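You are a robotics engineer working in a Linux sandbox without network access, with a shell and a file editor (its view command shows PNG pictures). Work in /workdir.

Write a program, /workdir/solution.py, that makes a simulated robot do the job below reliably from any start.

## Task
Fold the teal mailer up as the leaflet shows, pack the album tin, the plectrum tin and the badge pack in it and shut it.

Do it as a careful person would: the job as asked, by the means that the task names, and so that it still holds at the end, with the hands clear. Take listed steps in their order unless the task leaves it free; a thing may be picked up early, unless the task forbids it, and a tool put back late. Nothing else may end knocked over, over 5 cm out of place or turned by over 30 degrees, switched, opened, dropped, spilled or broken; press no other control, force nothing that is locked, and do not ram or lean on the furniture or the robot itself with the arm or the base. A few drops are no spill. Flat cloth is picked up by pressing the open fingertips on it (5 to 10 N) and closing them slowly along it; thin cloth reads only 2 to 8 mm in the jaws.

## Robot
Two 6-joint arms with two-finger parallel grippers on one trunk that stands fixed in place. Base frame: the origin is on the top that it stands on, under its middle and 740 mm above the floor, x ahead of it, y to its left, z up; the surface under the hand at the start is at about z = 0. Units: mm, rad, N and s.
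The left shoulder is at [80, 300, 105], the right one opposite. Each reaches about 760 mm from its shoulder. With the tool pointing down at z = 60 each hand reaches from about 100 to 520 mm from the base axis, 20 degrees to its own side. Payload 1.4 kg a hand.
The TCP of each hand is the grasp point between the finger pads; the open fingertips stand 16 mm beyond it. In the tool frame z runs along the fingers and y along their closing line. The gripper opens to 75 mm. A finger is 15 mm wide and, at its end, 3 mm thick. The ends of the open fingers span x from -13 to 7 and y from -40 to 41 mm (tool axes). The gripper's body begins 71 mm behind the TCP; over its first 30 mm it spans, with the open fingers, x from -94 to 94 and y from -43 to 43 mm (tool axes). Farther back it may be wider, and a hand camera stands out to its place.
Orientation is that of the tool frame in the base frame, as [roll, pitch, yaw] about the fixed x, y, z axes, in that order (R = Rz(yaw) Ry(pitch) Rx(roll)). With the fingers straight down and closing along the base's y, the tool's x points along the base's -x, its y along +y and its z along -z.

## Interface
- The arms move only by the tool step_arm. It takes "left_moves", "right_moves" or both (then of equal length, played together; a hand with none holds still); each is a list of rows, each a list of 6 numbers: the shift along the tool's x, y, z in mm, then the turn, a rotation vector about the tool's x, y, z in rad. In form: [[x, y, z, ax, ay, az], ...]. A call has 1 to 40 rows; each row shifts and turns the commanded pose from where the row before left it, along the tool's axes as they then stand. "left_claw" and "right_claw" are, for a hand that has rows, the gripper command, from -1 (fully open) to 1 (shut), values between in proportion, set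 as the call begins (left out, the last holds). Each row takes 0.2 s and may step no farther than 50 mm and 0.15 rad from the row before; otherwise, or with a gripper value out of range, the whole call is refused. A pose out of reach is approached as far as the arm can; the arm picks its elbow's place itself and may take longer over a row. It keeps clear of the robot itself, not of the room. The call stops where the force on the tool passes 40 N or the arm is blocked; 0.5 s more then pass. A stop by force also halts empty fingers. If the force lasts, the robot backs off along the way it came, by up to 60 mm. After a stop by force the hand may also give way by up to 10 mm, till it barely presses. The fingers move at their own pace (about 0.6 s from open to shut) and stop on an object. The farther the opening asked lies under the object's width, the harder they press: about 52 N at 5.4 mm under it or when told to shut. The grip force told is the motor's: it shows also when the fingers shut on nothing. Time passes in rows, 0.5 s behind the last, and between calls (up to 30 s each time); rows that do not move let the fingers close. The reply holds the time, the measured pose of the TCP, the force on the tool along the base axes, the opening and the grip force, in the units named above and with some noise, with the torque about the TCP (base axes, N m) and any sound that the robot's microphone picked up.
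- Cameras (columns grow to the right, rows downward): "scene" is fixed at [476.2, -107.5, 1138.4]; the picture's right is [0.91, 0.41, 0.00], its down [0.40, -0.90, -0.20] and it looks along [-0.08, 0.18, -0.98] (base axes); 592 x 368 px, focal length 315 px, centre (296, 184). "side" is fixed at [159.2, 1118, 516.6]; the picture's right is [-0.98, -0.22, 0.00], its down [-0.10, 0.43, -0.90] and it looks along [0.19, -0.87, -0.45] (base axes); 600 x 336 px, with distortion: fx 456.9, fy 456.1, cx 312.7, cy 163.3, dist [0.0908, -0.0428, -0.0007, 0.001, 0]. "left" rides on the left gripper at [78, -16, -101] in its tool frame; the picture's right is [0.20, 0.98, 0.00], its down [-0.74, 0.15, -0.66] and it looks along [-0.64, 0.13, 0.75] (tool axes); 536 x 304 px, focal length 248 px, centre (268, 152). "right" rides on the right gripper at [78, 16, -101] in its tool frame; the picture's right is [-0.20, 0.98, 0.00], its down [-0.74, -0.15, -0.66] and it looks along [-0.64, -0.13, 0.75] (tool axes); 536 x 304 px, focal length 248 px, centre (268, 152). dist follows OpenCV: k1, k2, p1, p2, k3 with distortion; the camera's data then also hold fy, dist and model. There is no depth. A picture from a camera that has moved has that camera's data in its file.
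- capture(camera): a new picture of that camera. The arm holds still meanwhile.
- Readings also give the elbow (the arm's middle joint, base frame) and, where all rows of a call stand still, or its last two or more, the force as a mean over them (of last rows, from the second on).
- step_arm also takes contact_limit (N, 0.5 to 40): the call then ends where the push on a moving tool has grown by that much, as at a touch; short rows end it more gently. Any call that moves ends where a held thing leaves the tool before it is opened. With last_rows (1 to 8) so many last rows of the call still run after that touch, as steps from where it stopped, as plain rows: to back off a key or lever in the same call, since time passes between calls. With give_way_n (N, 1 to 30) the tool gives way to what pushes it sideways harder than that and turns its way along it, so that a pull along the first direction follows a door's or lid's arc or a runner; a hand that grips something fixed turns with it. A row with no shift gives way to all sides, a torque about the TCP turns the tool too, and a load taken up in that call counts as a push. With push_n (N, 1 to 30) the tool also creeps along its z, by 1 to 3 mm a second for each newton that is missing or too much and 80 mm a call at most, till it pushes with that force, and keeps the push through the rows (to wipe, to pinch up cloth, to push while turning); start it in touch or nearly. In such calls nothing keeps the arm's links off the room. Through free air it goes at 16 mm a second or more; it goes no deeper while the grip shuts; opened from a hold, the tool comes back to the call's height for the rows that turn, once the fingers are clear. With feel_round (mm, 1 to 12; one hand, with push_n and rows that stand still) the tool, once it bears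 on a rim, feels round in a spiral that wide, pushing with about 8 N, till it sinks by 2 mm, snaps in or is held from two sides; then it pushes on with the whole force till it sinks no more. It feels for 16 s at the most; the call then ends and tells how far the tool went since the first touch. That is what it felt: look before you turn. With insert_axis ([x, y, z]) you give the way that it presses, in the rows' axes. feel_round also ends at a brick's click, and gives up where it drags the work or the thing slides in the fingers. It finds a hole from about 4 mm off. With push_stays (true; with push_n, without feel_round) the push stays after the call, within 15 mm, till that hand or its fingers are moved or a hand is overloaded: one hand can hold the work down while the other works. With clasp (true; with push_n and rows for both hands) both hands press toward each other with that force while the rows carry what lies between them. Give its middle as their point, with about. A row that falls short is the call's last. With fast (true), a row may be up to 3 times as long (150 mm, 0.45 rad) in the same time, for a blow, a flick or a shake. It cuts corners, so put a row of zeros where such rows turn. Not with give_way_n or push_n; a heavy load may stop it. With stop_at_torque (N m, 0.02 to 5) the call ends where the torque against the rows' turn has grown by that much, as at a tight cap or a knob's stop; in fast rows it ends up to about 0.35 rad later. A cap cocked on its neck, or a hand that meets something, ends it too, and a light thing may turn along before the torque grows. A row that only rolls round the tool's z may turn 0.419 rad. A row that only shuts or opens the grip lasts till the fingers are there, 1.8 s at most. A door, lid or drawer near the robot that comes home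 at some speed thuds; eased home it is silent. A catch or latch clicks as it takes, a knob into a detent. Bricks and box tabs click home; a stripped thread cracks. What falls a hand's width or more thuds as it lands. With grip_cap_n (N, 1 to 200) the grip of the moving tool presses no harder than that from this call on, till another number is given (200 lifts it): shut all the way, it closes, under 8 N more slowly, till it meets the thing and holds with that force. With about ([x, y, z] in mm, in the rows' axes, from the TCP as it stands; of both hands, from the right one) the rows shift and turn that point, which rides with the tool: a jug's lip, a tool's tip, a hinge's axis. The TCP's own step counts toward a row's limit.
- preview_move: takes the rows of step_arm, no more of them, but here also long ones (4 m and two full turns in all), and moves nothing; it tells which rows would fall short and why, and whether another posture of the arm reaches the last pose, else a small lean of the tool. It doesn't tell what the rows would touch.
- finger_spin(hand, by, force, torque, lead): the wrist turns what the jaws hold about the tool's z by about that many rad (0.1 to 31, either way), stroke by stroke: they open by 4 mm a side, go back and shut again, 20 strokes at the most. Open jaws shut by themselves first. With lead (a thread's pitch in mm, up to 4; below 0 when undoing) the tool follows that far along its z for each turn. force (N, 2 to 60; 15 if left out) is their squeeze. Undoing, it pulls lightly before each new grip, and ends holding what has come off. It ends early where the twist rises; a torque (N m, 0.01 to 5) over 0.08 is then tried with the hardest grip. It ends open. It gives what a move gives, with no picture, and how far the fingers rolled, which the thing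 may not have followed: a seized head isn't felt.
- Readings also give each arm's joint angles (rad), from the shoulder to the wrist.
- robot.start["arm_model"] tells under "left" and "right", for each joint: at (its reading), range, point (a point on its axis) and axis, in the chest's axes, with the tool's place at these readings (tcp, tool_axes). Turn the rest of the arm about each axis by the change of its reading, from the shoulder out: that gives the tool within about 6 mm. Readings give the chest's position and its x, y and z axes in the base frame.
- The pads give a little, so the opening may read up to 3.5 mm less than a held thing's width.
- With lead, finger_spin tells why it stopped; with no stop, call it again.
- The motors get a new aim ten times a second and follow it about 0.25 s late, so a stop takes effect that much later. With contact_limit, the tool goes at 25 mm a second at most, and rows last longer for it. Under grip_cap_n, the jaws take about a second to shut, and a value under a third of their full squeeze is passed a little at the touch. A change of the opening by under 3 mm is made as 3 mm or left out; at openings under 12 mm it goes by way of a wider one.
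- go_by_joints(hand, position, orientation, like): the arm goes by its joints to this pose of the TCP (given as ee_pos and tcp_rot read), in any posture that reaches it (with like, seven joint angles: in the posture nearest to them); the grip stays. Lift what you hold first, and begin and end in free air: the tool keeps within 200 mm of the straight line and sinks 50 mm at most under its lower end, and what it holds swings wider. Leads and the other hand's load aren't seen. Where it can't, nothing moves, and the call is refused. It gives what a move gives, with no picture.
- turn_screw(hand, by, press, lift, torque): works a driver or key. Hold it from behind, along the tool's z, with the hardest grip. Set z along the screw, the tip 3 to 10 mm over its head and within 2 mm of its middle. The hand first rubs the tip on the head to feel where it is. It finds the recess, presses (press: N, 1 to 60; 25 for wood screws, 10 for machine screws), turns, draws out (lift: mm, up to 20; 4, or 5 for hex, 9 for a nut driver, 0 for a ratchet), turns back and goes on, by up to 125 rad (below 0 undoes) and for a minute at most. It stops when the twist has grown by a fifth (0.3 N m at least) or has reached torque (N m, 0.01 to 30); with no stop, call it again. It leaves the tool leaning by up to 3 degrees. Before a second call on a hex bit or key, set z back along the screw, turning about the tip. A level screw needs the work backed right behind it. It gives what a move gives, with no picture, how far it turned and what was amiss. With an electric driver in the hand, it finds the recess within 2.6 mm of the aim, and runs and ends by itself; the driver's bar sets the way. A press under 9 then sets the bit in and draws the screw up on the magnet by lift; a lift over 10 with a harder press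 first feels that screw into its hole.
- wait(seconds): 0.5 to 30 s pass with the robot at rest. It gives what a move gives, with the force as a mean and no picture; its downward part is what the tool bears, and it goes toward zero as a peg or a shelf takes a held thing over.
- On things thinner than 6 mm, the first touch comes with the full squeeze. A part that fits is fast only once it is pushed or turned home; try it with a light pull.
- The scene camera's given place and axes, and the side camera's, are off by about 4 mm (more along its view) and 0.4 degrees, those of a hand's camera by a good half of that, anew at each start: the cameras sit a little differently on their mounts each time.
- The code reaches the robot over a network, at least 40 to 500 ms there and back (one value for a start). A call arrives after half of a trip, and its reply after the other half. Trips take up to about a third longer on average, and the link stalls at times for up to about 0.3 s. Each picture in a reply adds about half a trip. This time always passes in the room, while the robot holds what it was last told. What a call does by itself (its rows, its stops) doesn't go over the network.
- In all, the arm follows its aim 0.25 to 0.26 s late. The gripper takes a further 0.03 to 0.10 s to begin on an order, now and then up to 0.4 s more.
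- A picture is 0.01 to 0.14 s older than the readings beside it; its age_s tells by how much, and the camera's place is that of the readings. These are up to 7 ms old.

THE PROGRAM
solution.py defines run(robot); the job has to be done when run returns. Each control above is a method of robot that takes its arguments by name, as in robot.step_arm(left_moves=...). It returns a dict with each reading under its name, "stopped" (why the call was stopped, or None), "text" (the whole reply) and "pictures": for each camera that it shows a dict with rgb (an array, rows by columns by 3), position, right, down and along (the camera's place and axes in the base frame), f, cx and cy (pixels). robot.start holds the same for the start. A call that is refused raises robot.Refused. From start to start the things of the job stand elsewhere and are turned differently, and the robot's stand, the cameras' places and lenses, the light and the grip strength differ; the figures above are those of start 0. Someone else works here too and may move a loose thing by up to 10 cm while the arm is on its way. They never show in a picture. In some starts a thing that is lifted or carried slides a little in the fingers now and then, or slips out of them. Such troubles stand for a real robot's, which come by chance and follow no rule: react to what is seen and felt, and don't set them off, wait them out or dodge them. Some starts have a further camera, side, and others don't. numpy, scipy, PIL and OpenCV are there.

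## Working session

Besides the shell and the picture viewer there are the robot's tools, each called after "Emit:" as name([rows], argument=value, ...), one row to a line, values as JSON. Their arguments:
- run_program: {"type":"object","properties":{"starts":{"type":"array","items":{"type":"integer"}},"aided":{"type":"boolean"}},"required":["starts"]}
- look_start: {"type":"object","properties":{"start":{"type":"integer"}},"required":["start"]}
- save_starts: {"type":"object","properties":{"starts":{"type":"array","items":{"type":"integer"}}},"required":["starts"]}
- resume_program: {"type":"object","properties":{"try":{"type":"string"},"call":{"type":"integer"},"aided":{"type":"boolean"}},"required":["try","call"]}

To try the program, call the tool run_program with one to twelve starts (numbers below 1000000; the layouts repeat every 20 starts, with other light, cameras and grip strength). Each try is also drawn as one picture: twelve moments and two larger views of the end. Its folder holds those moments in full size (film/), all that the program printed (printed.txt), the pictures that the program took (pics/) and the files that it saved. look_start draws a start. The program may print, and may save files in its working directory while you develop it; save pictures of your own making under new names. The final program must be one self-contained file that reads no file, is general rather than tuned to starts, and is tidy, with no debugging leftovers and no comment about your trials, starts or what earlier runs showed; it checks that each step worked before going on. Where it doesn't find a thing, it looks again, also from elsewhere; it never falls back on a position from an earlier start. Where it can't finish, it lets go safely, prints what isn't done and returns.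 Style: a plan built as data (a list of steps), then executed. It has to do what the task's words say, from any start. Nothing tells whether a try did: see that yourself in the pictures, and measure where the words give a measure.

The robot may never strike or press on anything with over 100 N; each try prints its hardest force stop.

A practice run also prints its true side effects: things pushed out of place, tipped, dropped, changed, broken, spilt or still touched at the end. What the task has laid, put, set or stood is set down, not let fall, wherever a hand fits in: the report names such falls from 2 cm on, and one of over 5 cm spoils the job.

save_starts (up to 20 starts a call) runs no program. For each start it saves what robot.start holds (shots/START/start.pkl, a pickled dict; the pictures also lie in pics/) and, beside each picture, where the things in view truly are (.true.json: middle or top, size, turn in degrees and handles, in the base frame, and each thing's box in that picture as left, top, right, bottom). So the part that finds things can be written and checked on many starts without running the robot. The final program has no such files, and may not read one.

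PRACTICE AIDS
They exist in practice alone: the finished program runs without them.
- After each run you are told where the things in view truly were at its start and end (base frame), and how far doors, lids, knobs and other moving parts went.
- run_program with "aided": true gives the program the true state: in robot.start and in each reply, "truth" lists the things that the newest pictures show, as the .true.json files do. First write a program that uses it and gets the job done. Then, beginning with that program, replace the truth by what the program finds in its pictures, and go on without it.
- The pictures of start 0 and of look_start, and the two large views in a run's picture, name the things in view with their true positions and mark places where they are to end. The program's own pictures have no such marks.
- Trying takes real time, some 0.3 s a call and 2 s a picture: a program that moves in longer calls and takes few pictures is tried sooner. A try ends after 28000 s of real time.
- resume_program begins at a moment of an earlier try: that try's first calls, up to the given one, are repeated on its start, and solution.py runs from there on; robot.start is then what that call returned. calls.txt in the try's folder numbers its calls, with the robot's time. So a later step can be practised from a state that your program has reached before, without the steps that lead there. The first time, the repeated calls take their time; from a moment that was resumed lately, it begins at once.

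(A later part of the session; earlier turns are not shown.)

```bash
cd /workdir; cat src/a_geom.py src/b_arm.py
```

```text
"""Folds the teal mailer up as its leaflet shows, packs the three things in it and shuts it.

The cameras fit a model of the mailer, a tree of stiff panels, to the edges that they see; the same
fit finds out by how much the arms' readings are off. All handling is laid out in the mailer's own
frame. PLAN, at the end, lists the steps. Each step looks at what it did and is tried again if need be.
Lengths are in mm, forces in N and angles in degrees, but those of joints in rad.
"""
import copy
import itertools
from collections import namedtuple

import cv2
import numpy as np
from scipy.linalg import block_diag
from scipy.spatial.distance import cdist
from scipy.spatial.transform import Rotation

X, Y, Z = np.eye(3)
HANDS = ('left', 'right')
SIDE = {'left': -1, 'right': 1}
OTHER = {'left': 'right', 'right': 'left'}


class Trouble(Exception):
    """Something did not go as it should."""


# ---------------------------------------------------------------- small geometry

def vec(*a):
    return np.array(a, float)


def unit(v):
    return np.asarray(v, float) / np.linalg.norm(v)


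def cs(deg):
    return np.cos(np.radians(deg)), np.sin(np.radians(deg))


def wrap(deg):
    return (deg + 180) % 360 - 180


def turned(rotvec):
    return cv2.Rodrigues(np.asarray(rotvec, float))[0]


def rotvec(R):
    return Rotation.from_matrix(R).as_rotvec()


def rx(deg):
    return turned(X * np.radians(deg))


def ry(deg):
    return turned(Y * np.radians(deg))


def rz(deg):
    return turned(Z * np.radians(deg))


def squared_up(M):
    U, _, V = np.linalg.svd(M)
    return U @ V


def apart(a, b):
    return np.linalg.norm(np.subtract(a, b), axis=-1)


def rect(x0, x1, y0, y1):
    return [(x0, y0), (x1, y0), (x1, y1), (x0, y1)]


class Slab:
    """A convex outline in its own plane z = 0, given a thickness."""

    def __init__(self, outline, thickness):
        corners = np.array([(x, y, 0) for x, y in outline], float)
        if cv2.contourArea(corners[:, :2].astype(np.float32), True) < 0:
            corners = corners[::-1]
        self.corners = corners
        self.sides = np.roll(corners, -1, 0) - corners
        self.outward = np.array([unit(np.cross(side, Z)) for side in self.sides])
        self.limits = (self.outward * corners).sum(1)
        padded = np.arange(10) % len(corners)
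        self.face_normals = np.vstack([Z, -Z, self.outward[padded]])
        self.face_limits = np.r_[thickness / 2, thickness / 2, self.limits[padded]]


class Solids:
    """Slabs placed in the room, each given as (slab, rotation, shift)."""

    def __init__(self, placed):
        self.normals = np.array([slab.face_normals @ R.T for slab, R, _ in placed])
        self.limits = np.array([slab.face_limits + slab.face_normals @ R.T @ t for slab, R, t in placed])

    def along_normals(self, vectors):
        return (vectors @ self.normals.reshape(-1, 3).T).reshape(len(vectors), *self.limits.shape)

    def distance(self, points):
        beyond = self.along_normals(points) - self.limits
        return np.hypot(np.maximum(beyond[..., :2].max(2), 0), np.maximum(beyond[..., 2:].max(2), 0)).min(1)

    def first_hit(self, eye, rays):
        """How far along each ray the nearest slab begins."""
        rate = self.along_normals(rays) + 1e-12
        reach = (self.limits - self.normals @ eye) / rate
        enter, leave = np.where(rate < 0, reach, 0).max(2), np.where(rate > 0, reach, np.inf).min(2)
        return np.where(enter < leave, enter, np.inf).min(1)


# ---------------------------------------------------------------- the mailer
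# Mailer frame: origin under the middle of its floor, X to its right, Y toward the lid, Z up.

CARD = 3


def panel_table():
    """name: (parent, a point on the crease, the way from the crease into the panel, flat outline)"""
    ear = [(95, 62.5), (148, 62.5), (148, 114), (125, 127), (95, 129)]
    wing = [(87, 135), (100, 136), (117, 144), (134, 160), (150, 181), (150, 216), (87, 239)]
    tuck = [(-81, 246.6), (81, 246.6), (81, 298), (76, 308), (66, 313), (-66, 313), (-76, 308), (-81, 298)]
    table = {'floor': (None, (0, 0), (0, 1), rect(-98.3, 98.3, -59, 59)),
             'front': ('floor', (0, -59), (0, -1), rect(-95, 95, -131.5, -59)),
             'back': ('floor', (0, 59), (0, 1), rect(-95, 95, 59, 131.8)),
             'lid': ('back', (0, 131.8), (0, 1), rect(-87, 87, 131.8, 246.6)),
             'tuck': ('lid', (0, 246.6), (0, 1), tuck)}
    for hand, s in SIDE.items():
        for name, parent, outline in (('front ear', 'front', [(x, -y) for x, y in ear]), ('back ear', 'back', ear),
                                      ('wing', 'lid', wing), ('outer', 'floor', rect(98.3, 171.3, -59, 59)),
                                      ('top', hand + ' outer', rect(171.3, 178, -57, 57)),
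                                      ('inner', hand + ' top', [(178, -56), (249, -53), (249, 53), (178, 56)])):
            table[hand + ' ' + name] = (parent, (s * outline[0][0], 0), (s, 0), [(s * x, y) for x, y in outline])
    return table


class Panel(Slab):
    """One stiff piece of card, with points along its edges for the cameras to look for."""

    def __init__(self, name, table):
        self.parent, crease, away, outline = table[name]
        super().__init__(outline, CARD)
        self.crease, self.away = vec(*crease, 0), vec(*away, 0)
        self.axis = np.cross(self.away, Z)
        self.length = ((self.corners - self.crease) @ self.away).max()
        creases = [vec(*c, 0) for n, (parent, c, _, _) in table.items() if parent and name in (n, parent)]
        rows = []
        for corner, side, out, limit in zip(self.corners, self.sides, self.outward, self.limits):
            is_cut = not any(abs(out @ c - limit) < .1 and abs(out @ unit(c)) > .999 for c in creases)
            count = int(np.linalg.norm(side) / 6)
            rows += [(*(corner + side * (i + .5) / count), *out, is_cut) for i in range(count)]
        rows = np.array(rows)
        self.points, self.normals, self.cut = rows[:, :3], rows[:, 3:6], rows[:, 6] > 0
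        self.hangs_on = []
        while table[name][0]:
            self.hangs_on.append(name)
            name = table[name][0]


PANELS = {name: Panel(name, panel_table()) for name in panel_table()}
CREASES = list(PANELS)[1:]
SWUNG = np.array([[name in panel.hangs_on for name in CREASES] for panel in PANELS.values()])


class Mailer:
    """Where the mailer lies and the angle of each crease; frames take each flat panel to its place."""

    def __init__(self, place, axes, angles):
        self.place, self.axes, self.angles = place, axes, angles
        self.frames = {'floor': (axes, place + axes @ Z * CARD / 2)}
        for name in CREASES:
            panel = PANELS[name]
            R, t = self.frames[panel.parent]
            fold = turned(panel.axis * np.radians(angles[name]))
            self.frames[name] = (R @ fold, t + R @ (panel.crease - fold @ panel.crease))
        self.slabs = [(PANELS[name], R, t) for name, (R, t) in self.frames.items()]

    @property
    def yaw(self):
        return np.degrees(np.arctan2(self.axes[1, 0], self.axes[0, 0]))

    def folded(self, angles):
        return Mailer(self.place, self.axes, self.angles | angles)

    def moved(self, shift, turn=0):
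        return Mailer(self.place + shift, rz(turn) @ self.axes, self.angles)


# ---------------------------------------------------------------- arm kinematics

JOINTS = [0, 1, 3, 4, 5, 6]
STIFFNESS = vec(80, 80, 80, 10, 10, 10)                   # N m / rad
FRICTION = np.radians([.2, .63, .48, .46, .46, .36])      # by so much a joint stops short of its aim
BACKLASH = np.radians([.16, .02, 0, .04, .06, .05])       # and by so much more than it reads
LEVERS = vec(400, 400, 300, 200, 200, 100)                # about how far a rad of each joint moves the hand
TIP = vec(0, 0, 16)
OPEN = 75


def hand_balls(hand, opening):
    """Balls (x, y, z, radius) in the tool frame that stand for the fingers, the palm and the camera."""
    balls = []
    for height, flare, radius in ((3, 5, 3.5), (11, 10, 4.5), (20, 16, 5.5), (31, 23, 7), (44, 31, 9), (60, 44, 12)):
        for x in np.linspace(9 - radius, -flare, 2 + height // 18):
            balls += [(x, s * (opening / 2 + radius - 2), 16 - height, radius) for s in (-1, 1)]
    balls += [(x, y, -74, 19) for x in (-78, -53, -28, -4) for y in (-29, 0, 29)]
    balls += [(-42, 0, z, 34) for z in (-110, -145, -180)] + [(-76, 0, -100, 22)]
    return np.array(balls + [(x, 16 * SIDE[hand] * x / 84, -112, r) for x, r in ((10, 14), (40, 12), (84, 23))])


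class Arm:
    def __init__(self, model, chest):
        self.zero = np.array(model['at'])[JOINTS]
        self.range = np.array(model['range'])[JOINTS]
        self.points = np.array(model['point'])[JOINTS] + chest
        self.axes = np.array([unit(model['axis'][i]) for i in JOINTS])
        self.tcp = np.array(model['tcp']) + chest
        self.tool = squared_up(np.array(model['tool_axes']).T)
        self.base = self.points[0] * (1, 1, 0)

    def off_by(self, errors):
        """The same arm with its six joints' zeros, its base's place and its base's axes off."""
        arm, turn = copy.copy(self), turned(errors[9:12])
        arm.zero, arm.axes, arm.tool = self.zero - errors[:6], self.axes @ turn.T, turn @ self.tool
        arm.points, arm.tcp = ((p - self.base) @ turn.T + self.base + errors[6:9] for p in (self.points, self.tcp))
        return arm

    def chain(self, q):
        """The tool's place and axes, and each joint's point and axis."""
        R, t, points, axes = np.eye(3), np.zeros(3), [], []
        for point, axis, change in zip(self.points, self.axes, q - self.zero):
            points.append(R @ point + t)
            axes.append(R @ axis)
            step = turned(axis * change)
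            t, R = t + R @ (point - step @ point), R @ step
        return R @ self.tcp + t, R @ self.tool, np.array(points), np.array(axes)

    def pose(self, q):
        return self.chain(q)[:2]

    def jacobian(self, q, point):
        _, _, points, axes = self.chain(q)
        return np.vstack([np.cross(axes, point - points).T, axes.T])

    def solve(self, place, R, q, rounds=40):
        """Joint angles for a pose, sought from q on, and by how many mm they miss it."""
        low, high = self.range[:, 0] + .02, self.range[:, 1] - .02
        for _ in range(rounds):
            p0, R0, points, axes = self.chain(q)
            error = np.concatenate([place - p0, 200 * cv2.Rodrigues(R @ R0.T)[0][:, 0]])
            if np.abs(error).max() < .1:
                break
            J = np.vstack([np.cross(axes, p0 - points).T, 200 * axes.T])
            step = J.T @ np.linalg.solve(J @ J.T + 25 * np.eye(6), error)
            q = np.clip(q + step * min(1, .5 / np.abs(step).max()), low, high)
        return q, np.linalg.norm(error)

    def posture(self, place, R):
        """Joint angles for a pose, in the usual posture."""
        bearing = np.arctan2(*(place - self.base)[1::-1])
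        camera = np.radians(wrap(np.degrees(np.arctan2(R[1, 0], R[0, 0]) - bearing) + 180))
        tries = []
        for roll in (np.clip(camera, -1.5, 1.5), -np.clip(camera, -1.5, 1.5), 0):
            tries.append(self.solve(place, R, np.r_[-bearing, self.zero[1:5], roll], 25))
            if tries[-1][1] < .5:
                break
        return min(tries, key=lambda found: found[1])

    def margin(self, q):
        return min((q - self.range[:, 0]).min(), (self.range[:, 1] - q).min())

    def balls(self, q, hand):
        """The hand's balls in the room, followed by twelve along the links."""
        p, R, joints, _ = self.chain(q)
        spine = np.array([a + (b - a) * f for a, b in (joints[1:3], joints[2:4]) for f in (0, .2, .4, .6, .8)])
        centres = np.vstack([p + hand[:, :3] @ R.T, spine, joints[3:5]])
        return centres, np.concatenate([hand[:, 3], np.full(12, 44.)])
```

```bash
cd /workdir; cat src/c_view.py src/d_belief.py
```

```text
# ---------------------------------------------------------------- pictures

TEAL = .13


class Camera:
    """Where a camera is believed to be, and the balls of the robot that may be in its way."""

    def __init__(self, name, picture):
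        self.name, self.f = name, picture['f']
        self.centre, self.size = vec(picture['cx'], picture['cy']) - .5, np.array(picture['rgb'].shape[1::-1])
        self.told = (np.array(picture['position'], float),
                     squared_up(np.array([picture['right'], picture['down'], picture['along']]).T))
        self.place, self.axes = self.told
        self.joints = self.balls = None

    def project(self, points):
        local = (points - self.place) @ self.axes
        depth = np.maximum(local[..., 2], 1)
        return self.centre + self.f * local[..., :2] / depth[..., None], local[..., 2]

    def rays(self, pixels):
        pixels = (np.asarray(pixels, float) - self.centre) / self.f
        return np.concatenate([pixels, np.ones_like(pixels[..., :1])], -1) @ self.axes.T

    def on_plane(self, pixels, height):
        rays = self.rays(pixels)
        return self.place + rays * (height - self.place[2]) / np.minimum(rays[..., 2:], -1e-3)

    def hidden(self, points):
        """Whether the robot may stand between the camera and each point."""
        centres, radii = self.balls
        ways, centres = points - self.place, centres - self.place
        far, spread = np.linalg.norm(ways, axis=1, keepdims=True), np.linalg.norm(centres, axis=1)
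        radii = radii + 2.5 + .008 * spread
        centres, radii, spread = (a[spread > radii + 12] for a in (centres, radii, spread))
        along = ways / far @ centres.T
        return ((along > np.sqrt(spread ** 2 - radii ** 2)) & (along < far)).any(1)

    def outline(self, points):
        """The picture of a convex solid, cut off just before the camera."""
        depth = self.project(points)[1] - 15
        front, behind = np.nonzero(depth > 0)[0], np.nonzero(depth <= 0)[0]
        cuts = [points[a] + (points[b] - points[a]) * depth[a] / (depth[a] - depth[b]) for a in front for b in behind]
        if len(front):
            return cv2.convexHull(self.project(np.array([*points[front], *cuts]))[0].astype(np.float32))[:, 0]

    def silhouette(self, solids, border=0):
        mask = np.zeros(self.size[::-1] + 2 * border, np.uint8)
        for hull in map(self.outline, solids):
            if hull is not None:
                cv2.fillConvexPoly(mask, ((hull + border) * 8).round().astype(np.int32), 1, shift=3)
        return mask


class View(Camera):
    """A picture, with how teal each pixel is."""

    def __init__(self, name, picture):
        super().__init__(name, picture)
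        self.rgb = np.ascontiguousarray(picture['rgb'])
        if picture.get('dist') is not None:
            (cx, cy), f = self.centre, self.f
            lens = np.array([[f, 0, cx], [0, picture.get('fy', f), cy], [0, 0, 1]])
            plain = np.array([[f, 0, cx], [0, f, cy], [0, 0, 1]])
            self.rgb = cv2.undistort(self.rgb, lens, np.array(picture['dist']), None, plain)
        red, green, blue = cv2.split(cv2.GaussianBlur(self.rgb.astype(np.float32), (0, 0), .6))
        self.excess = green - red - np.maximum(blue - 1.15 * green, 0) * 1.5
        self.teal = self.excess / (green + red + 12)
        self.covered = None

    def evidence(self, mask):
        """+1 in the mask, 0 where the robot may hide what is sought, -1 elsewhere."""
        if self.covered is None:
            columns, rows = (np.arange(2.5, n, 6) for n in self.size)
            points = self.place + 2000 * self.rays(np.stack(np.meshgrid(columns, rows), -1).reshape(-1, 2))
            coarse = self.hidden(points).reshape(len(rows), -1).astype(np.uint8)
            self.covered = cv2.resize(cv2.dilate(coarse, np.ones((2, 2))), tuple(self.size)) > 0
        return np.where(mask, 1, np.where(self.covered, 0, -1)).astype(np.float32)

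    def card(self, mailer, border=0):
        return self.silhouette([slab.corners @ R.T + t for slab, R, t in mailer.slabs], border)

    def best_shift(self, mailer, reach):
        """The shift in pixels that lays the mailer's silhouette best on the teal, and its score."""
        card = self.card(mailer, reach).astype(np.float32)
        template = 2 * card - cv2.dilate(card, np.ones((9, 9)))
        _, best, _, where = cv2.minMaxLoc(cv2.matchTemplate(template, self.evidence(self.teal > TEAL), cv2.TM_CCORR))
        return reach - vec(*where), best

    def sample(self, image, pixels):
        pixels = pixels.astype(np.float32)
        return cv2.remap(image, pixels[..., 0], pixels[..., 1], cv2.INTER_LINEAR, borderMode=cv2.BORDER_REPLICATE)


def far_edge(view):
    """How far ahead the table ends: where the colour changes all across it. None if the view does not show that."""
    xs = np.arange(500, 820, 4)
    grid = np.array([[(x, y, 0) for y in range(-440, 181, 10)] for x in xs])
    pixels, depth = view.project(grid)
    shown = (depth > 40) & (pixels > 1).all(2) & (pixels < view.size - 2).all(2)
    shown &= ~view.hidden(grid.reshape(-1, 3)).reshape(shown.shape)
    colours = view.sample(view.rgb, pixels).astype(float)
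    change = apart(colours[6:], colours[:-6]) / (apart(colours[:-6], 0) + 20)
    scores = [np.percentile(row[both], 25) if both.sum() > 18 else 0 for row, both in zip(change, shown[6:] & shown[:-6])]
    return np.mean(xs[3:-3][scores > .8 * np.max(scores)]) if np.max(scores) > .14 else None


class Edges:
    """The points where a camera should see teal end: against the room, or at the brown cut of the card."""

    def __init__(self, camera, mailer, crease=None):
        self.camera, self.mailer = camera, mailer
        rows = []
        for index, (panel, R, t) in enumerate(mailer.slabs):
            if crease is None or crease in panel.hangs_on:
                face, count = R[:, 2] * np.sign((camera.place - t) @ R[:, 2]), len(panel.points)
                rows.append(np.c_[panel.points @ R.T + t + face * CARD / 2, panel.normals @ R.T,
                                  np.tile(face, (count, 1)), panel.cut, np.full(count, index)])
        rows = np.vstack(rows)
        pixels, depth = camera.project(rows[:, :3])
        keep = (depth > 40) & (pixels > 4).all(1) & (pixels < camera.size - 5).all(1)
        keep[keep] = ~camera.hidden(rows[keep, :3])
        rows, pixels, depth = rows[keep], pixels[keep], depth[keep]
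        points, outward, face = rows[:, :3], rows[:, 3:6], rows[:, 6:9]
        along = camera.project(points + np.cross(outward, face))[0] - pixels
        along /= np.linalg.norm(along, axis=1, keepdims=True) + 1e-9
        across = along[:, ::-1] * (1, -1)
        inward = ((camera.project(points - 25 * outward)[0] - pixels) * across).sum(1)
        across *= -np.sign(inward)[:, None]
        strip = np.maximum(((camera.project(points - CARD * face)[0] - pixels) * across).sum(1), 0)
        solids = Solids(mailer.slabs)

        def card_at(step):
            return solids.first_hit(camera.place, camera.rays(pixels + np.reshape(step, (-1, 1)) * across))
        seen = (card_at(-.3) > depth - 4) & (np.abs(card_at(-2.5) - depth) < 30) & (np.abs(inward) > 3)
        bare = np.isinf(card_at(strip + 1.5)) & np.isinf(card_at(strip + 4))
        keep = seen & (bare | (rows[:, 9] > 0) & (strip > 1.5))
        self.points, self.panel, self.depth = points[keep], rows[keep, 10].astype(int), depth[keep]
        self.pixels, self.across, self.along = pixels[keep], across[keep], along[keep]
        self.noise = 2 * np.hypot(.6, .5 * camera.f / self.depth)

    def offsets(self, reach):
        """How many pixels farther out the nearest true edge lies at each point; inf where there is none."""
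        if not len(self.pixels):
            return np.zeros(0)
        view, steps = self.camera, np.arange(-reach - 3, reach + 3.1, .5)
        line = self.pixels[:, None] + steps[:, None] * self.across[:, None]
        excess, teal = (np.mean([view.sample(image, line + k * self.along[:, None]) for k in (-1.5, 0, 1.5)], 0)
                        for image in (view.excess, view.teal))
        fall = np.zeros_like(excess)
        fall[:, 2:-2] = excess[:, :-4] - excess[:, 4:]
        before, here, after = fall[:, 5:-7], fall[:, 6:-6], fall[:, 7:-5]
        inside = np.maximum(teal[:, :-12], teal[:, 2:-10])
        outside = np.minimum(teal[:, 8:-4], teal[:, 10:-2])
        is_edge = (here >= before) & (here > after) & (here > 4) & (inside > TEAL) & (outside < .5 * inside)
        is_edge &= here > .25 * excess[:, 2:-10]
        offsets = steps[6:-6] + .25 * (before - after) / np.minimum(before - 2 * here + after, -1e-6)
        offsets = np.where(is_edge, offsets, np.inf)
        return offsets[np.arange(len(offsets)), np.abs(offsets).argmin(1)]

    def gradients(self):
        """How the offsets shrink with the mailer's shift, turn and creases, and with the camera's shift and turn."""
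        camera = self.camera
        local = np.c_[self.across, -(self.across * (self.pixels - camera.centre)).sum(1) / camera.f]
        pull = local @ camera.axes.T * (camera.f / self.depth)[:, None]
        moment = np.cross(self.points, pull)
        hinges = [(R @ panel.axis, R @ panel.crease + t) for panel, R, t in self.mailer.slabs[1:]]
        axes, points = np.array(hinges).transpose(1, 0, 2)
        creases = np.radians(moment @ axes.T - pull @ np.cross(axes, points).T) * SWUNG[self.panel]
        own = np.c_[pull, np.radians(moment - np.cross(self.mailer.place, pull)), creases]
        return own, -np.c_[pull, moment - np.cross(camera.place, pull)]


# ---------------------------------------------------------------- the things to pack

THICK = 16
Kind = namedtuple('Kind', 'length width hue spread saturation')
KINDS = {'album tin': Kind(95, 56, 0, 14, .5), 'plectrum tin': Kind(75, 48, 44, 14, .58),
         'badge pack': Kind(70, 45, 214, 16, .36)}
TABLE = (vec(-40, -530), vec(740, 450))


class Item:
    def __init__(self, name, centre, yaw):
        self.name, self.kind, self.centre, self.yaw = name, KINDS[name], vec(*centre), yaw

    def slab(self):
        length, width = self.kind.length / 2, self.kind.width / 2
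        return Slab(rect(-length, length, -width, width), THICK), rz(self.yaw), self.centre

    def corners(self):
        signs = np.array([(x, y, z) for x in (-.5, .5) for y in (-.5, .5) for z in (-.5, .5)])
        return signs * (self.kind.length, self.kind.width, THICK) @ rz(self.yaw).T + self.centre


def spot(view, name, rests_at=0, paleness=1):
    """The thing as this view shows it, lying flat at that height, or None. Glare may make it paler."""
    kind = KINDS[name]
    hue, saturation, value = cv2.split(cv2.cvtColor(cv2.blur(view.rgb, (2, 2), anchor=(0, 0)).astype(np.float32) / 255,
                                                    cv2.COLOR_RGB2HSV))
    mask = (np.abs(wrap(hue - kind.hue)) < kind.spread) & (saturation > kind.saturation / paleness)
    mask &= value > (.1 if paleness == 1 else .4)
    lettering = 2 * int(np.clip(18 * view.f / view.place[2], 3, 7)) + 1
    mask = cv2.morphologyEx(mask.astype(np.uint8), cv2.MORPH_CLOSE, np.ones((lettering, lettering)))
    found = []
    for blob in cv2.findContours(mask, cv2.RETR_EXTERNAL, cv2.CHAIN_APPROX_SIMPLE)[0]:
        hull = cv2.convexHull(blob)[:, 0]
        flat = view.on_plane(hull + .5, rests_at + THICK * .7)[:, :2].astype(np.float32)
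        middle, (along, across), yaw = cv2.minAreaRect(flat)
        if .4 < along * across / (kind.length * kind.width) < 2.2 and ((TABLE[0] < middle) & (middle < TABLE[1])).all():
            shape = cv2.fillConvexPoly(np.zeros_like(mask), hull, 1)
            if mask[shape > 0].mean() > .6:
                found += [fit_item(view, shape, name, vec(*middle, yaw + turn), rests_at) for turn in (0, 90)]
    overlap, item = max(found, key=lambda pair: pair[0], default=(0, None))
    if overlap > (.72 if paleness == 1 else .8):
        return item
    return spot(view, name, rests_at, 1.7) if paleness == 1 else None


def fit_item(view, shape, name, guess, rests_at):
    """Lays the thing's silhouette on a coloured shape, and tells what share of the two is common."""
    evidence = view.evidence(shape > 0)
    evidence[(evidence < 0) & (cv2.dilate(shape, np.ones((3, 3))) > 0)] = -.3

    def item(pose):
        return Item(name, (*pose[:2], rests_at + THICK / 2), pose[2])

    def picture(pose):
        hull = view.outline(item(pose).corners()) - .5
        hull += (hull.mean(0) - hull) * .5 / np.abs(hull - hull.mean(0)).max(0)
        return evidence[cv2.fillConvexPoly(np.zeros_like(shape), (hull * 8).round().astype(np.int32), 1, shift=3) > 0]
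    pose, score = guess, picture(guess).sum()
    for step in (6, 6, 4, 3, 2, 2, 1, 1):
        for change in np.vstack([np.eye(3), -np.eye(3)]) * step:
            trial = picture(pose + change).sum()
            if trial > score:
                pose, score = pose + change, trial
    under = picture(pose)
    return (under > 0).sum() / (shape.sum() - under[under < 0].sum() + .3 * (under == 0).sum()), item(pose)


# ---------------------------------------------------------------- what is known

class Belief:
    """The mailer's pose and creases, and how far the scene camera and the arms are off, as one Gaussian.

    An arm's errors are those of its joints' zeros, its base's place and axes, and its camera's place and axes."""
    POSE, FOLDS = np.arange(6), 6 + np.arange(len(CREASES))
    PARTS = {'scene': 22 + np.arange(6), 'left': 28 + np.arange(18), 'right': 46 + np.arange(18)}
    ARM = np.r_[np.radians([1.5] * 3 + [2] * 3), 5, 3, 2, np.radians([.5, .8, .1]), 1.6, 1.6, 1.8, np.radians([.25] * 3)]
    SPREAD = np.r_[10, 10, .5, .3, .3, 3, [1] * len(CREASES), 6, 6, 8, np.radians([.5] * 3), ARM, ARM]
    WOBBLE = {'scene': np.r_[[.5] * 3, np.radians([.03] * 3)], 'hand': np.r_[[1.] * 3, np.radians([.25] * 3)]}

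    def __init__(self, arms):
        self.arms = arms
        self.mean, self.cov = np.zeros(len(self.SPREAD)), np.diag(self.SPREAD ** 2)
        self.mean[0] = 300
        self.tally = np.zeros((2, 2, len(PANELS)))     # edge points found and sought: by a hand's camera, by all
        self.fast = []                                 # creases that can't move any more

    def mailer(self, mean=None):
        mean = self.mean if mean is None else mean
        axes = turned(np.radians([mean[3], mean[4], 0])) @ rz(mean[5])
        return Mailer(mean[:3].copy(), axes, dict(zip(CREASES, mean[self.FOLDS])))

    def arm(self, hand):
        return self.arms[hand].off_by(self.mean[self.PARTS[hand]])

    def index(self, crease):
        return self.FOLDS[CREASES.index(crease)]

    def reset(self, index, value, spread):
        self.cov[index, :] = self.cov[:, index] = 0
        self.mean[index], self.cov[index, index] = value, np.square(spread)

    def expect(self, angles, spread=5):
        for crease, angle in angles.items():
            self.reset(self.index(crease), angle, spread)

    def lay(self, place, yaw, spread):
        self.reset(self.POSE, vec(*place[:2], 0, 0, 0, yaw), vec(spread, spread, .5, .3, .3, spread / 3))

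    def loosen(self, slip):
        """The mailer was handled: it may have slid that far, and its raised panels may have given a little."""
        grown = np.zeros(len(self.mean))
        grown[[0, 1, 5]] = slip, slip, slip / 3
        grown[self.FOLDS] = np.where(np.abs(self.mean[self.FOLDS]) > 3, 1 + slip / 3, .15)
        grown[[self.index(crease) for crease in self.fast]] = 0
        grown[22:] = .02 * self.SPREAD[22:]
        self.cov = self.cov + np.diag(grown ** 2)
        self.reset([2, 3, 4], 0, vec(.6, .4, .4))

    def aim(self, camera, mean, wobble=np.zeros(6)):
        """Puts the camera where the errors have it; returns how its shift and turn follow from them."""
        (place, axes), errors = camera.told, mean[self.PARTS[camera.name]]
        chain = np.zeros((6, len(self.mean)))
        if camera.name == 'scene':
            place, axes = place + errors[:3], turned(errors[3:]) @ axes
            chain[:, self.PARTS['scene']] = np.eye(6)
        else:
            (read, true), arm = camera.joints, self.arms[camera.name].off_by(errors)
            (p0, R0), (p, R) = self.arms[camera.name].pose(read), arm.pose(true)
            place, axes = p + R @ ((place - p0) @ R0 + errors[12:15]), R @ turned(errors[15:]) @ R0.T @ axes
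            base = np.eye(6)
            base[:3, 3:] = np.cross(np.eye(3), place - arm.base).T
            chain[:, self.PARTS[camera.name]] = np.hstack([arm.jacobian(true, place), base, block_diag(R, R)])
        camera.place, camera.axes = place + wobble[:3], turned(wobble[3:]) @ axes
        return chain

    def wobble(self, camera):
        return self.WOBBLE['scene' if camera.name == 'scene' else 'hand']

    def slopes(self, edges, chain):
        own, by_camera = edges.gradients()
        slopes = by_camera @ chain
        slopes[:, :own.shape[1]] += own
        return slopes, by_camera

    def gain(self, camera, wanted):
        """How much a picture from this camera would tell about the wanted entries."""
        chain = self.aim(camera, self.mean)
        edges = Edges(camera, self.mailer())
        J = np.hstack(self.slopes(edges, chain)) / edges.noise[:, None]
        after = np.linalg.inv(block_diag(np.linalg.inv(self.cov), np.diag(self.wobble(camera) ** -2.)) + J.T @ J)
        part = np.ix_(wanted, wanted)
        return (np.linalg.slogdet(self.cov[part])[1] - np.linalg.slogdet(after[part])[1]) / 2

    def search(self, view, reach, turn):
        """Seeks the mailer's silhouette in the scene picture, that far from where it was."""
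        self.aim(view, self.mean)
        mailer = self.mailer()
        for reach, turns in ((reach, np.arange(-turn, turn + 1, 6)), (40, np.arange(-6, 7, 2))):
            pixel, depth = view.project(mailer.place)
            fits = [(*view.best_shift(mailer.moved(0, t), int(reach * view.f / depth)), t) for t in turns]
            shift, _, turn = max(fits, key=lambda fit: fit[1])
            mailer = mailer.moved(view.on_plane(pixel + shift, 0) - mailer.place * (1, 1, 0), turn)
        self.lay(mailer.place, mailer.yaw, 8)

    def sweep(self, views, mailer, crease, low, high):
        """The angle of a crease that agrees best with the views."""
        lever = PANELS[crease].length * (3 if crease in ('back', 'lid') or 'outer' in crease else 1)
        angles = np.arange(low, high + 1, min(np.degrees(4.5 / lever), 4))
        scores = -6 * np.log1p(((angles - self.mean[self.index(crease)]) / 12) ** 2)
        for view in views:
            evidence = view.evidence(view.teal > TEAL)
            area = (view.project(mailer.frames['floor'][1])[1] / view.f) ** 2 / 120
            for i, angle in enumerate(angles):
                trial = mailer.folded({crease: angle})
                offsets = Edges(view, trial, crease).offsets(4)
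                scores[i] += area * np.vdot(view.card(trial), evidence) + (1.5 * np.exp(-offsets ** 2 / 12) - .5).sum()
        return angles[scores.argmax()]

    def fit(self, views, mean, wobbles, reaches):
        """Gauss-Newton rounds on the edges, each seeking them less far; returns the state and its covariance."""
        size = len(self.mean)
        prior = block_diag(np.linalg.inv(self.cov), *(np.diag(self.wobble(view) ** -2.) for view in views))
        state, centre = np.r_[mean, wobbles.ravel()], np.r_[self.mean, np.zeros(wobbles.size)]
        cov = np.linalg.inv(prior)
        for round_, reach in enumerate(reaches):
            mailer, rows = self.mailer(state), []
            for i, view in enumerate(views):
                own = slice(size + 6 * i, size + 6 * i + 6)
                chain = self.aim(view, state, state[own])
                edges = Edges(view, mailer)
                J = np.zeros((len(edges.noise), len(state)))
                J[:, :size], J[:, own] = self.slopes(edges, chain)
                rows.append(np.c_[edges.offsets(reach if view.name != 'scene' else reach / 2 + 1), edges.noise, J])
            rows = np.vstack(rows)
            rows = rows[np.isfinite(rows[:, 0])]
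            folds = rows[:, 2:][:, self.FOLDS]
            doubt = np.sqrt(((folds @ cov[np.ix_(self.FOLDS, self.FOLDS)]) * folds).sum(1))
            rows = rows[doubt < 2 * reach]
            offsets, noise, J, step = rows[:, 0], rows[:, 1], rows[:, 2:], np.zeros(len(state))
            for _ in range(4):
                weights = noise ** -2. / (1 + ((offsets - J @ step) / (.3 * reach + .3)) ** 2)
                information = prior + (J.T * weights) @ J
                step = np.linalg.solve(information, (J.T * weights) @ offsets + prior @ (centre - state))
            state, cov = state + step, np.linalg.inv(information)
        for i, view in enumerate(views):
            self.aim(view, state, state[size + 6 * i:size + 6 * i + 6])
        return state[:size], state[size:].reshape(-1, 6), cov[:size, :size]

    def absorb(self, views, watch):
        """Takes the views in; watch gives the range of each crease that may have changed. False if they don't fit."""
        before = self.mean.copy(), self.cov.copy()
        wobbles = np.zeros((len(views), 6))
        for view, wobble in zip(views, wobbles):
            chain = self.aim(view, self.mean)
            if np.trace((chain @ self.cov @ chain.T)[3:, 3:]) > np.radians(1.2) ** 2:
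                shift, _ = view.best_shift(self.mailer(), 40)
                wobble[3:] = view.axes @ vec(shift[1], -shift[0], 0) / view.f
        mean = self.mean
        if watch:
            self.expect({crease: self.mean[self.index(crease)] for crease in watch}, 60)
            mean, wobbles, _ = self.fit(views, mean, wobbles, (10, 6, 4))
            mean[self.FOLDS] = np.where(np.isin(CREASES, list(watch)), self.mean[self.FOLDS], mean[self.FOLDS])
            for crease in sorted(watch, key=CREASES.index):
                mean[self.index(crease)] = self.sweep(views, self.mailer(mean), crease, *watch[crease])
                self.expect({crease: mean[self.index(crease)]}, 4)
        self.mean, _, self.cov = self.fit(views, mean, wobbles, (6, 4, 3, 2) if watch else (14, 10, 6, 4, 3, 2))
        seen = [Edges(view, self.mailer()) for view in views]
        found = [np.abs(edges.offsets(3)) < 2.2 for edges in seen]
        counts = np.array([[np.bincount(edges.panel, weights, len(PANELS)) for weights in (hits, np.ones(len(hits)))]
                           for edges, hits in zip(seen, found)])
        self.tally = np.array([counts[[view.name in HANDS for view in views]].sum(0), counts.sum(0)])
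        if any(hits.sum() < .55 * len(hits) - 8 for hits in found):
            self.mean, self.cov = before
            return False
        return True

    def sure_of(self, crease):
        (near, _), (found, sought) = self.tally @ SWUNG[:, CREASES.index(crease)]
        return (near >= 8 or found >= 45) and found >= .6 * sought and self.cov[self.index(crease), self.index(crease)] < 2.5 ** 2

    def misfits(self):
        """Creases whose panels are not where the last pictures were expected to show them."""
        found, sought = self.tally[0] @ SWUNG
        return [crease for crease, hits, count in zip(CREASES, found, sought)
                if hits < .4 * count - 5 and crease not in self.fast]
```

```bash
cd /workdir; cat src/e_motion.py src/g_plan.py
```

```text
# ---------------------------------------------------------------- moving and looking

# The tool is to have these axes and its point (tool frame) is to be at place, pushing with push.
Aim = namedtuple('Aim', 'place axes point push', defaults=(TIP, np.zeros(3)))
CLEARANCE = 18
SHORT_TABLE = 586              # no more table than this is counted on before its far edge is seen


def fixtures(far):
    """The trunk, the wall at the table's far edge, the furniture behind the robot, and the corner of the leaflet."""
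    trunk = Slab([(52 * cs(a)[0], 52 * cs(a)[1]) for a in range(0, 360, 45)], 2400)
    room = [rect(far + 4, 900, -900, 900), [(-70, -900), (-85, -250), (-150, 900), (-600, 0)]]
    solids = [(slab, np.eye(3), np.zeros(3)) for slab in [trunk] + [Slab(outline, 2400) for outline in room]]
    for x, y in ((475, 185), (min(far - 200, 475), 355)):
        solids.append((Slab([(x, 0), (900, 0), (900, 285), (x + 140, 285)], 600), rx(90), (y + 300) * Y))
    return solids


def upright(camera, forward=0, sideways=0):
    """Fingers down with the camera toward that bearing, then pointed forward, away from the camera, and sideways."""
    return rz(camera + 180) @ ry(180) @ rx(-sideways) @ ry(-forward)


def leaning(toward, tilt, camera):
    """Fingers down with the camera toward that bearing, then pointed by tilt toward a level direction."""
    return turned(np.cross(unit(toward), Z) * np.radians(tilt)) @ upright(camera)


def inward(hand, down, back, roll):
    """Fingers pointing at the mailer from the hand's side, and down and back by these angles.
    At roll 0 the camera is toward the mailer's front, at roll 90 it is below."""
    side = SIDE[hand]
    z = vec(-side * cs(down)[0] * cs(back)[0], cs(down)[0] * cs(back)[1], -cs(down)[1])
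    x = vec(-side * cs(back)[1], -cs(back)[0], 0) * cs(roll)[0] + unit(z * z[2] - Z) * cs(roll)[1]
    return np.column_stack([x, np.cross(z, x), z])


class Hand:
    """One arm: what it was last told, and what it holds."""

    def __init__(self, name, start):
        self.name = name
        self.arm = Arm(start['arm_model'][name], vec(*start['chest position']))
        self.drift = np.zeros(6)          # the way each joint last went, -1 to 1
        self.opening, self.item, self.pinch = start[name + '_gripper_width'], None, None
        self.take_over(start)
        self.lens = Camera(name, start['pictures'][name])
        (p, R), (place, axes) = self.command, self.lens.told
        self.mount = (place - p) @ R, R.T @ axes
        self.trail = []                   # postures since it was last in free air

    def read_joints(self, readings):
        return np.array(readings[self.name + '_joint angles'])[JOINTS]

    def take_over(self, readings):
        """The robot has made the measured pose its command."""
        self.q, self.load = self.read_joints(readings), np.zeros(6)
        self.command = (np.array(readings[self.name + '_ee_pos'], float),
                        Rotation.from_euler('xyz', readings[self.name + '_tcp_rot']).as_matrix())

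    def row(self, q, load, lead):
        """The next row for step_arm. The command goes beyond q by the load's due and, with lead, by the friction's."""
        self.drift = np.clip(self.drift + (q + load - self.q - self.load) / .004, -1, 1)
        self.q, self.load = q, load
        self.trail.append(q)
        beyond = q + load + lead * (FRICTION + BACKLASH) * self.drift
        (p0, R0), (p, R) = self.command, self.arm.pose(np.clip(beyond, *(self.arm.range + (.02, -.02)).T))
        shift, turn = (p - p0) @ R0, rotvec(R0.T @ R)
        share = 1 / max(1, np.linalg.norm(shift) / 49, np.linalg.norm(turn) / .148)
        self.command = p0 + R0 @ shift * share, R0 @ turned(turn * share)
        return [float(number) for number in np.r_[shift, turn] * share]

    def balls(self, opening=None):
        """Balls for the hand, on the way to a coming opening too, and for what it carries."""
        opening = self.opening if opening is None else opening
        balls = [hand_balls(self.name, width) for width in np.unique(np.linspace(self.opening, opening, 3))]
        return np.vstack(balls + ([self.item[1]] if self.item else []))


class Rig:
    """The robot with all that is known about its work."""

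    def __init__(self, robot):
        self.robot, self.readings = robot, robot.start
        self.hands = {name: Hand(name, robot.start) for name in HANDS}
        self.belief = Belief({name: hand.arm for name, hand in self.hands.items()})
        self.items, self.packed, self.clicks = {}, [], 0
        self.far, self.fixtures = None, fixtures(SHORT_TABLE)
        self.dice = np.random.default_rng(0)
        self.bound(self.stand(View('scene', robot.start['pictures']['scene']), {}))

    # ---- what is known

    def bound(self, view):
        """Notes the table's far edge, if the view shows it."""
        self.far = far_edge(view)
        self.fixtures = fixtures(self.far or SHORT_TABLE)

    def angle(self, crease):
        return self.belief.mean[self.belief.index(crease)]

    def frame(self):
        return self.belief.mean[:3] * (1, 1, 0), rz(self.belief.mean[5])

    def at(self, place, axes, point=TIP, push=(0, 0, 0)):
        """An aim given in the mailer's frame."""
        origin, R = self.frame()
        return Aim(origin + R @ vec(*place), R @ axes, vec(*point), R @ vec(*push))

    def tip(self, hand, point=TIP):
        """Where a point of the tool is in the room."""
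        p, R = self.belief.arm(hand).pose(self.hands[hand].read_joints(self.readings))
        return p + R @ point

    def local(self, place):
        origin, R = self.frame()
        return (place - origin) @ R

    def width(self, hand):
        return self.readings[hand + '_gripper_width']

    def balls(self, hand, q=None):
        q = self.hands[hand].read_joints(self.readings) if q is None else q
        return self.belief.arm(hand).balls(q, self.hands[hand].balls())

    def room(self, hand, opening=None, without=None, table=True):
        """A function that tells for a posture how far the arm is from everything."""
        arm, own = self.belief.arm(hand), self.hands[hand].balls(opening)
        items = [item.slab() for name, item in self.items.items() if name != without]
        solids = Solids([slab for slab in self.belief.mailer().slabs if table or slab[1][2, 2] < .99] + items + self.fixtures)
        others, other_radii = self.balls(OTHER[hand])

        def clearance(q):
            centres, radii = arm.balls(q, own)
            count, upper = len(own), slice(len(own), len(own) + 4)
            return min((solids.distance(centres) - radii).min(), (centres[:, 2] - radii).min() if table else np.inf,
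                       (cdist(centres, others) - radii[:, None] - other_radii).min() - 5,
                       (cdist(centres[:count], centres[upper]) - radii[:count, None] - radii[upper]).min() - 5,
                       (apart(centres[:count], arm.base + 45 * Z) - radii[:count] - 60).min())
        return clearance

    # ---- moving

    def play(self, tracks, opening=None, cap=None, rest=0, lead=True):
        """Sends each hand's postures, given as (joint angles, allowance for the load)."""
        count = max(map(len, tracks.values())) + rest
        tracks = {hand: (track + [track[-1]] * count)[:count] for hand, track in tracks.items()}
        options = {} if cap is None else {'grip_cap_n': cap}
        if opening is not None:
            for hand in tracks:
                options[hand + '_claw'], self.hands[hand].opening = float(1 - 2 * min(opening, OPEN) / OPEN), opening
        for first in range(0, count, 40):
            moves = {hand + '_moves': [self.hands[hand].row(q, load, lead) for q, load in track[first:first + 40]]
                     for hand, track in tracks.items()}
            self.readings = self.robot.step_arm(**moves, **options)
            text, stopped = self.readings['text'], self.readings['stopped']
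            self.clicks += sum(line.count('click') for line in text.splitlines() if line.startswith('heard'))
            if stopped or 'out of reach' in text:
                for hand in tracks:
                    self.hands[hand].take_over(self.readings)
                if stopped and 'held thing' in stopped and not any(self.hands[hand].item for hand in tracks):
                    return self.play({hand: track[-1:] for hand, track in tracks.items()}, opening, cap, 3, lead)
                raise Trouble(stopped or 'the arm fell short')

    def track(self, hand, aims, step):
        """Postures along straight lines through the aims."""
        arm, q, load, track = self.belief.arm(hand), self.hands[hand].q, self.hands[hand].load, []
        for aim in aims:
            (p0, R0), load0, p1 = arm.pose(q), load, aim.place - aim.axes @ aim.point
            q1, miss = arm.solve(p1, aim.axes, q)
            if miss > 15:
                raise Trouble(f'the {hand} hand cannot reach {aim.place.round()}')
            load = aim.push @ arm.jacobian(q1, aim.place)[:3] / 1000 / STIFFNESS
            (a, A), (b, B) = arm.pose(q + load0), arm.pose(q1 + load)
            count = int(max(apart(a, b) / step, np.linalg.norm(rotvec(A.T @ B)) / .12)) + 1
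            turn = rotvec(R0.T @ aim.axes)
            for share in np.arange(1, count + 1) / count:
                q = arm.solve(p0 + (p1 - p0) * share, R0 @ turned(turn * share), q)[0]
                track.append((q, load0 + (load - load0) * share))
        return track

    def move(self, hand, aims, step=15, **options):
        self.play({hand: self.track(hand, aims, step)}, **options)

    def move_both(self, aims, step=15, **options):
        self.play({hand: self.track(hand, aims[hand], step) for hand in HANDS}, **options)

    def grip(self, hand, opening, cap=200, rows=3):
        self.play({hand: [(self.hands[hand].q, self.hands[hand].load)] * rows}, opening, cap)

    def posture(self, hand, aim):
        arm, place = self.belief.arm(hand), aim.place - aim.axes @ aim.point
        return min(arm.solve(place, aim.axes, self.hands[hand].q, 15), arm.posture(place, aim.axes),
                   key=lambda found: round(found[1]))

    def route(self, hand, goal, opening):
        """Postures that lead to the goal through free air: two random trees are grown till they meet."""
        clearance, arm, start = self.room(hand, opening), self.hands[hand].arm, self.hands[hand].q
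        ends = [(q, clearance(q)) for q in (start, goal)]

        def span(a, b):
            return np.linalg.norm((a - b) * LEVERS)

        def free(a, b):
            shares = self.dice.permutation(np.linspace(0, 1, int(span(a, b) / 12) + 2)[1:])
            return all(clearance(q) > min(CLEARANCE, *(room - 3 + .12 * span(q, end) for end, room in ends))
                       for q in a + shares[:, None] * (b - a))
        trees, path = ([[start]], [[goal]]), [start, goal] if free(start, goal) else None
        for count in range(2500):
            if path:
                break
            mine, theirs = trees[count % 2], trees[1 - count % 2]
            branch = mine[self.dice.integers(len(mine))]
            q = branch[-1] + self.dice.normal(size=6) * self.dice.uniform(10, 70) / LEVERS
            if arm.margin(q) > .08 and abs(q[4] - np.pi / 2) < 1.3 and free(branch[-1], q):
                mine.append(branch + [q])
                nearest = min(theirs, key=lambda other: span(other[-1], q))
                if free(q, nearest[-1]):
                    path = (mine[-1] + nearest[::-1])[::1 if count % 2 == 0 else -1]
        if not path:
            raise Trouble(f'the {hand} hand finds no free way')
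        short = [start]
        while len(path) > 1:
            path = path[next(i for i in range(len(path) - 1, 0, -1) if i == 1 or free(path[0], path[i])):]
            short.append(path[0])
        return short

    def journey(self, hand, goal, opening=None):
        """Goes to a posture through free air."""
        other = self.hands[OTHER[hand]]
        if self.room(hand, opening)(goal) < 4 and not (other.pinch or other.item or other.load.any()):
            self.go_home(other.name)
        if self.room(hand, opening)(goal) < -4:
            raise Trouble(f'there is no room for the {hand} hand')
        arm, path, track = self.hands[hand].arm, self.route(hand, goal, opening), []
        for a, b in zip(path, path[1:]):
            poses = [arm.pose(q) for q in np.linspace(a, b, 7)]
            pace = max(max(apart(p, p1) / 34, np.linalg.norm(rotvec(R.T @ R1)) / .13)
                       for (p, R), (p1, R1) in zip(poses, poses[1:]))
            track += [(q, np.zeros(6)) for q in np.linspace(a, b, int(6 * pace) + 2)[1:]]
            track += track[-1:]
        clearance = self.room(hand, opening)
        if opening not in (None, self.hands[hand].opening) and clearance(path[0]) < 8:
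            clear = next((i for i, (q, _) in enumerate(track) if clearance(q) > 12), len(track) - 1)
            self.play({hand: track[:clear + 1]})
            track = track[clear:]
        self.play({hand: track}, opening)
        self.hands[hand].trail = [goal]

    def travel(self, hand, aim, opening=None):
        goal, miss = self.posture(hand, aim)
        if miss > 15:
            raise Trouble(f'the {hand} hand cannot reach {aim.place.round()}')
        self.journey(hand, goal, opening)

    def go_home(self, hand):
        self.travel(hand, Aim(vec(265, -443 * SIDE[hand], 150), upright(180 - 35 * SIDE[hand], 10)), OPEN)

    def back_out(self, hand):
        """Goes back the way it came until it is clear."""
        trail, clearance, track = self.hands[hand].trail, self.room(hand), []
        if clearance(self.hands[hand].q) < 8 or self.hands[hand].load.any():
            nearest = min(range(len(trail)), key=lambda i: apart(trail[i], self.hands[hand].q) - i * 1e-4, default=-1)
            for q in trail[:nearest + 1][::-1]:
                track.append((q, np.zeros(6)))
                if clearance(q) > 12:
                    break
        if track:
            self.play({hand: track})

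    # ---- looking

    def stand(self, camera, postures):
        """Tells a camera how the arms stand."""
        centres, radii = zip(*(self.balls(hand, postures.get(hand)) for hand in HANDS))
        camera.balls = np.vstack(centres), np.concatenate(radii)
        if camera.name in HANDS:
            hand = self.hands[camera.name]
            q = postures.get(camera.name, hand.read_joints(self.readings))
            camera.joints = q, q - BACKLASH * hand.drift
        self.belief.aim(camera, self.belief.mean)
        return camera

    def picture(self, name):
        return self.stand(View(name, self.robot.capture(camera=name)['pictures'][name]), {})

    def vantage(self, hand, target, wanted, clear=25):
        """Goes to where the hand's camera will tell most about the wanted entries of the belief."""
        own, arm, clearance, choices = self.hands[hand], self.belief.arm(hand), self.room(hand), []
        balls, homeward = own.balls(), np.degrees(np.arctan2(*(arm.base - target)[1::-1]))
        for _ in range(400):
            R = upright(homeward + self.dice.uniform(-100, 100), self.dice.uniform(-20, 55), self.dice.uniform(-30, 30))
            sight = R @ own.mount[1] @ unit([self.dice.uniform(-.5, .5), self.dice.uniform(-.45, -.1), 1])
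            place = target - sight * self.dice.uniform(170, 360) - R @ own.mount[0]
            if (place[2] + balls[:, :3] @ R[2] - balls[:, 3]).min() < clear or apart(place, arm.base) > 640:
                continue
            q, miss = arm.posture(place, R)
            if miss < 1 and arm.margin(q) > .2 and abs(q[4] - np.pi / 2) < 1.2 and clearance(q) > clear:
                camera, (p, R) = copy.copy(own.lens), own.arm.pose(q)
                camera.told = p + R @ own.mount[0], R @ own.mount[1]
                gain = self.belief.gain(self.stand(camera, {hand: q}), wanted)
                choices.append((gain - np.linalg.norm((q - own.q) * LEVERS) / 1000, q))
                if len(choices) == 20:
                    break
        if not choices:
            raise Trouble(f'the {hand} hand finds no place to look from')
        self.journey(hand, max(choices, key=lambda choice: choice[0])[1])

    def glance(self, hand, watch=None):
        """Looks from where the hand is and from above. Seeks the mailer anew if it is not where it was."""
        views = [self.picture(hand), self.picture('scene')]
        if self.belief.absorb(views, watch):
            return True
        before = self.belief.mean.copy(), self.belief.cov.copy()
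        self.belief.search(views[1], 130, 42)
        if self.belief.absorb(views, watch):
            return True
        self.belief.mean, self.belief.cov = before
        return False

    def inspect(self, hand, watch=None, slip=3):
        """Finds the mailer and the angles of the watched creases, within the range given for each.
        An angle that is not as expected has to be seen twice. Creases that don't fit the pictures are watched too."""
        belief, needed = self.belief, set(watch or ())
        watch, guesses = dict(watch or {}), {crease: [self.angle(crease)] for crease in CREASES}
        belief.loosen(slip)
        for count in range(6):
            belief.expect({crease: guesses[crease][-1] for crease in watch}, 10)
            if count:
                panels = [belief.mailer().slabs[list(PANELS).index(name)] for name in watch or ['floor']]
                target = np.mean([R @ panel.corners.mean(0) + t for panel, R, t in panels], 0)
                self.vantage(hand, target, [0, 1, 5] + [belief.index(crease) for crease in watch])
            fitted = self.glance(hand, watch)
            for crease in filter(belief.sure_of, list(watch) if fitted else ()):
                if np.abs(np.subtract(guesses[crease], self.angle(crease))).min() < 9:
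                    del watch[crease]
                guesses[crease].append(self.angle(crease))
            for crease in belief.misfits() if count < 3 else ():
                watch.setdefault(crease, (max(self.angle(crease) - 90, -50), min(self.angle(crease) + 40, 120)))
            if fitted and not (watch if count < 3 else needed & set(watch)):
                return belief.expect({crease: guesses[crease][-1] for crease in watch}, 6)
        raise Trouble('the cameras do not make out the ' + ' and the '.join(watch or ['mailer']))

    def approach(self, hand, opening, *where):
        """Travels to a pose in the mailer's frame and makes sure that the mailer is still there."""
        for _ in range(3):
            aim = self.at(*where)
            self.travel(hand, aim, opening)
            self.inspect(hand, slip=1)
            if apart(self.tip(hand, aim.point), self.at(*where).place) < 12:
                return
        raise Trouble('the mailer does not stay put')


# ---------------------------------------------------------------- the plan

PLAN = [
    ('find the mailer', find_mailer),
    ('line the cameras up', calibrate, 3),
    ('find the far edge of the table', survey),
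    ('lay the things aside', clear_table),
    ('slide the mailer into place', slide),
    ('line the cameras up there', calibrate, 4),
    ('lift the edge of the tuck flap', lift_tuck),
    ('fold up the front wall', fold_front),
    ('fold up the back wall', fold_back),
    ('turn the box', turn_box),
    ('fold in the left back ear', fold_ear, 'left', 'back ear'),
    ('fold in the left front ear', fold_ear, 'left', 'front ear'),
    ('fold in the right back ear', fold_ear, 'right', 'back ear'),
    ('fold in the right front ear', fold_ear, 'right', 'front ear'),
    ('roll the right wall', fold_side, 'right'),
    ('roll the left wall', fold_side, 'left'),
    ('pack the album tin', pack, 'album tin'),
    ('pack the plectrum tin', pack, 'plectrum tin'),
    ('pack the badge pack', pack, 'badge pack'),
    ('fold the left wing', fold_left_wing),
    ('fold the right wing', fold_right_wing),
    ('tuck the flap in and shut the lid', tuck_in),
    ('take the hands away', clear_hands),
]
TRIES = 3


def recover(rig):
    """Frees both hands after a mishap."""
    for hand in HANDS:
        own = rig.hands[hand]
        if own.item and not holds(rig, own.item[0]):
            own.item = None
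        if own.pinch:
            let_go(rig, hand)
        rig.back_out(hand)


def perform(rig, what, action, *arguments):
    for attempt in range(TRIES):
        try:
            if attempt:
                recover(rig)
            action(rig, *arguments)
            return True
        except Trouble as trouble:
            print(f'Trying to {what}: {trouble}.')
    return False


def run(robot):
    rig = Rig(robot)
    for index, step in enumerate(PLAN):
        if not perform(rig, *step):
            perform(rig, 'let go', recover)
            perform(rig, *PLAN[-1])
            print('Not done:', '; '.join(what for what, *_ in PLAN[index:-1]))
            return
    print('The mailer is folded, packed and shut.')
```

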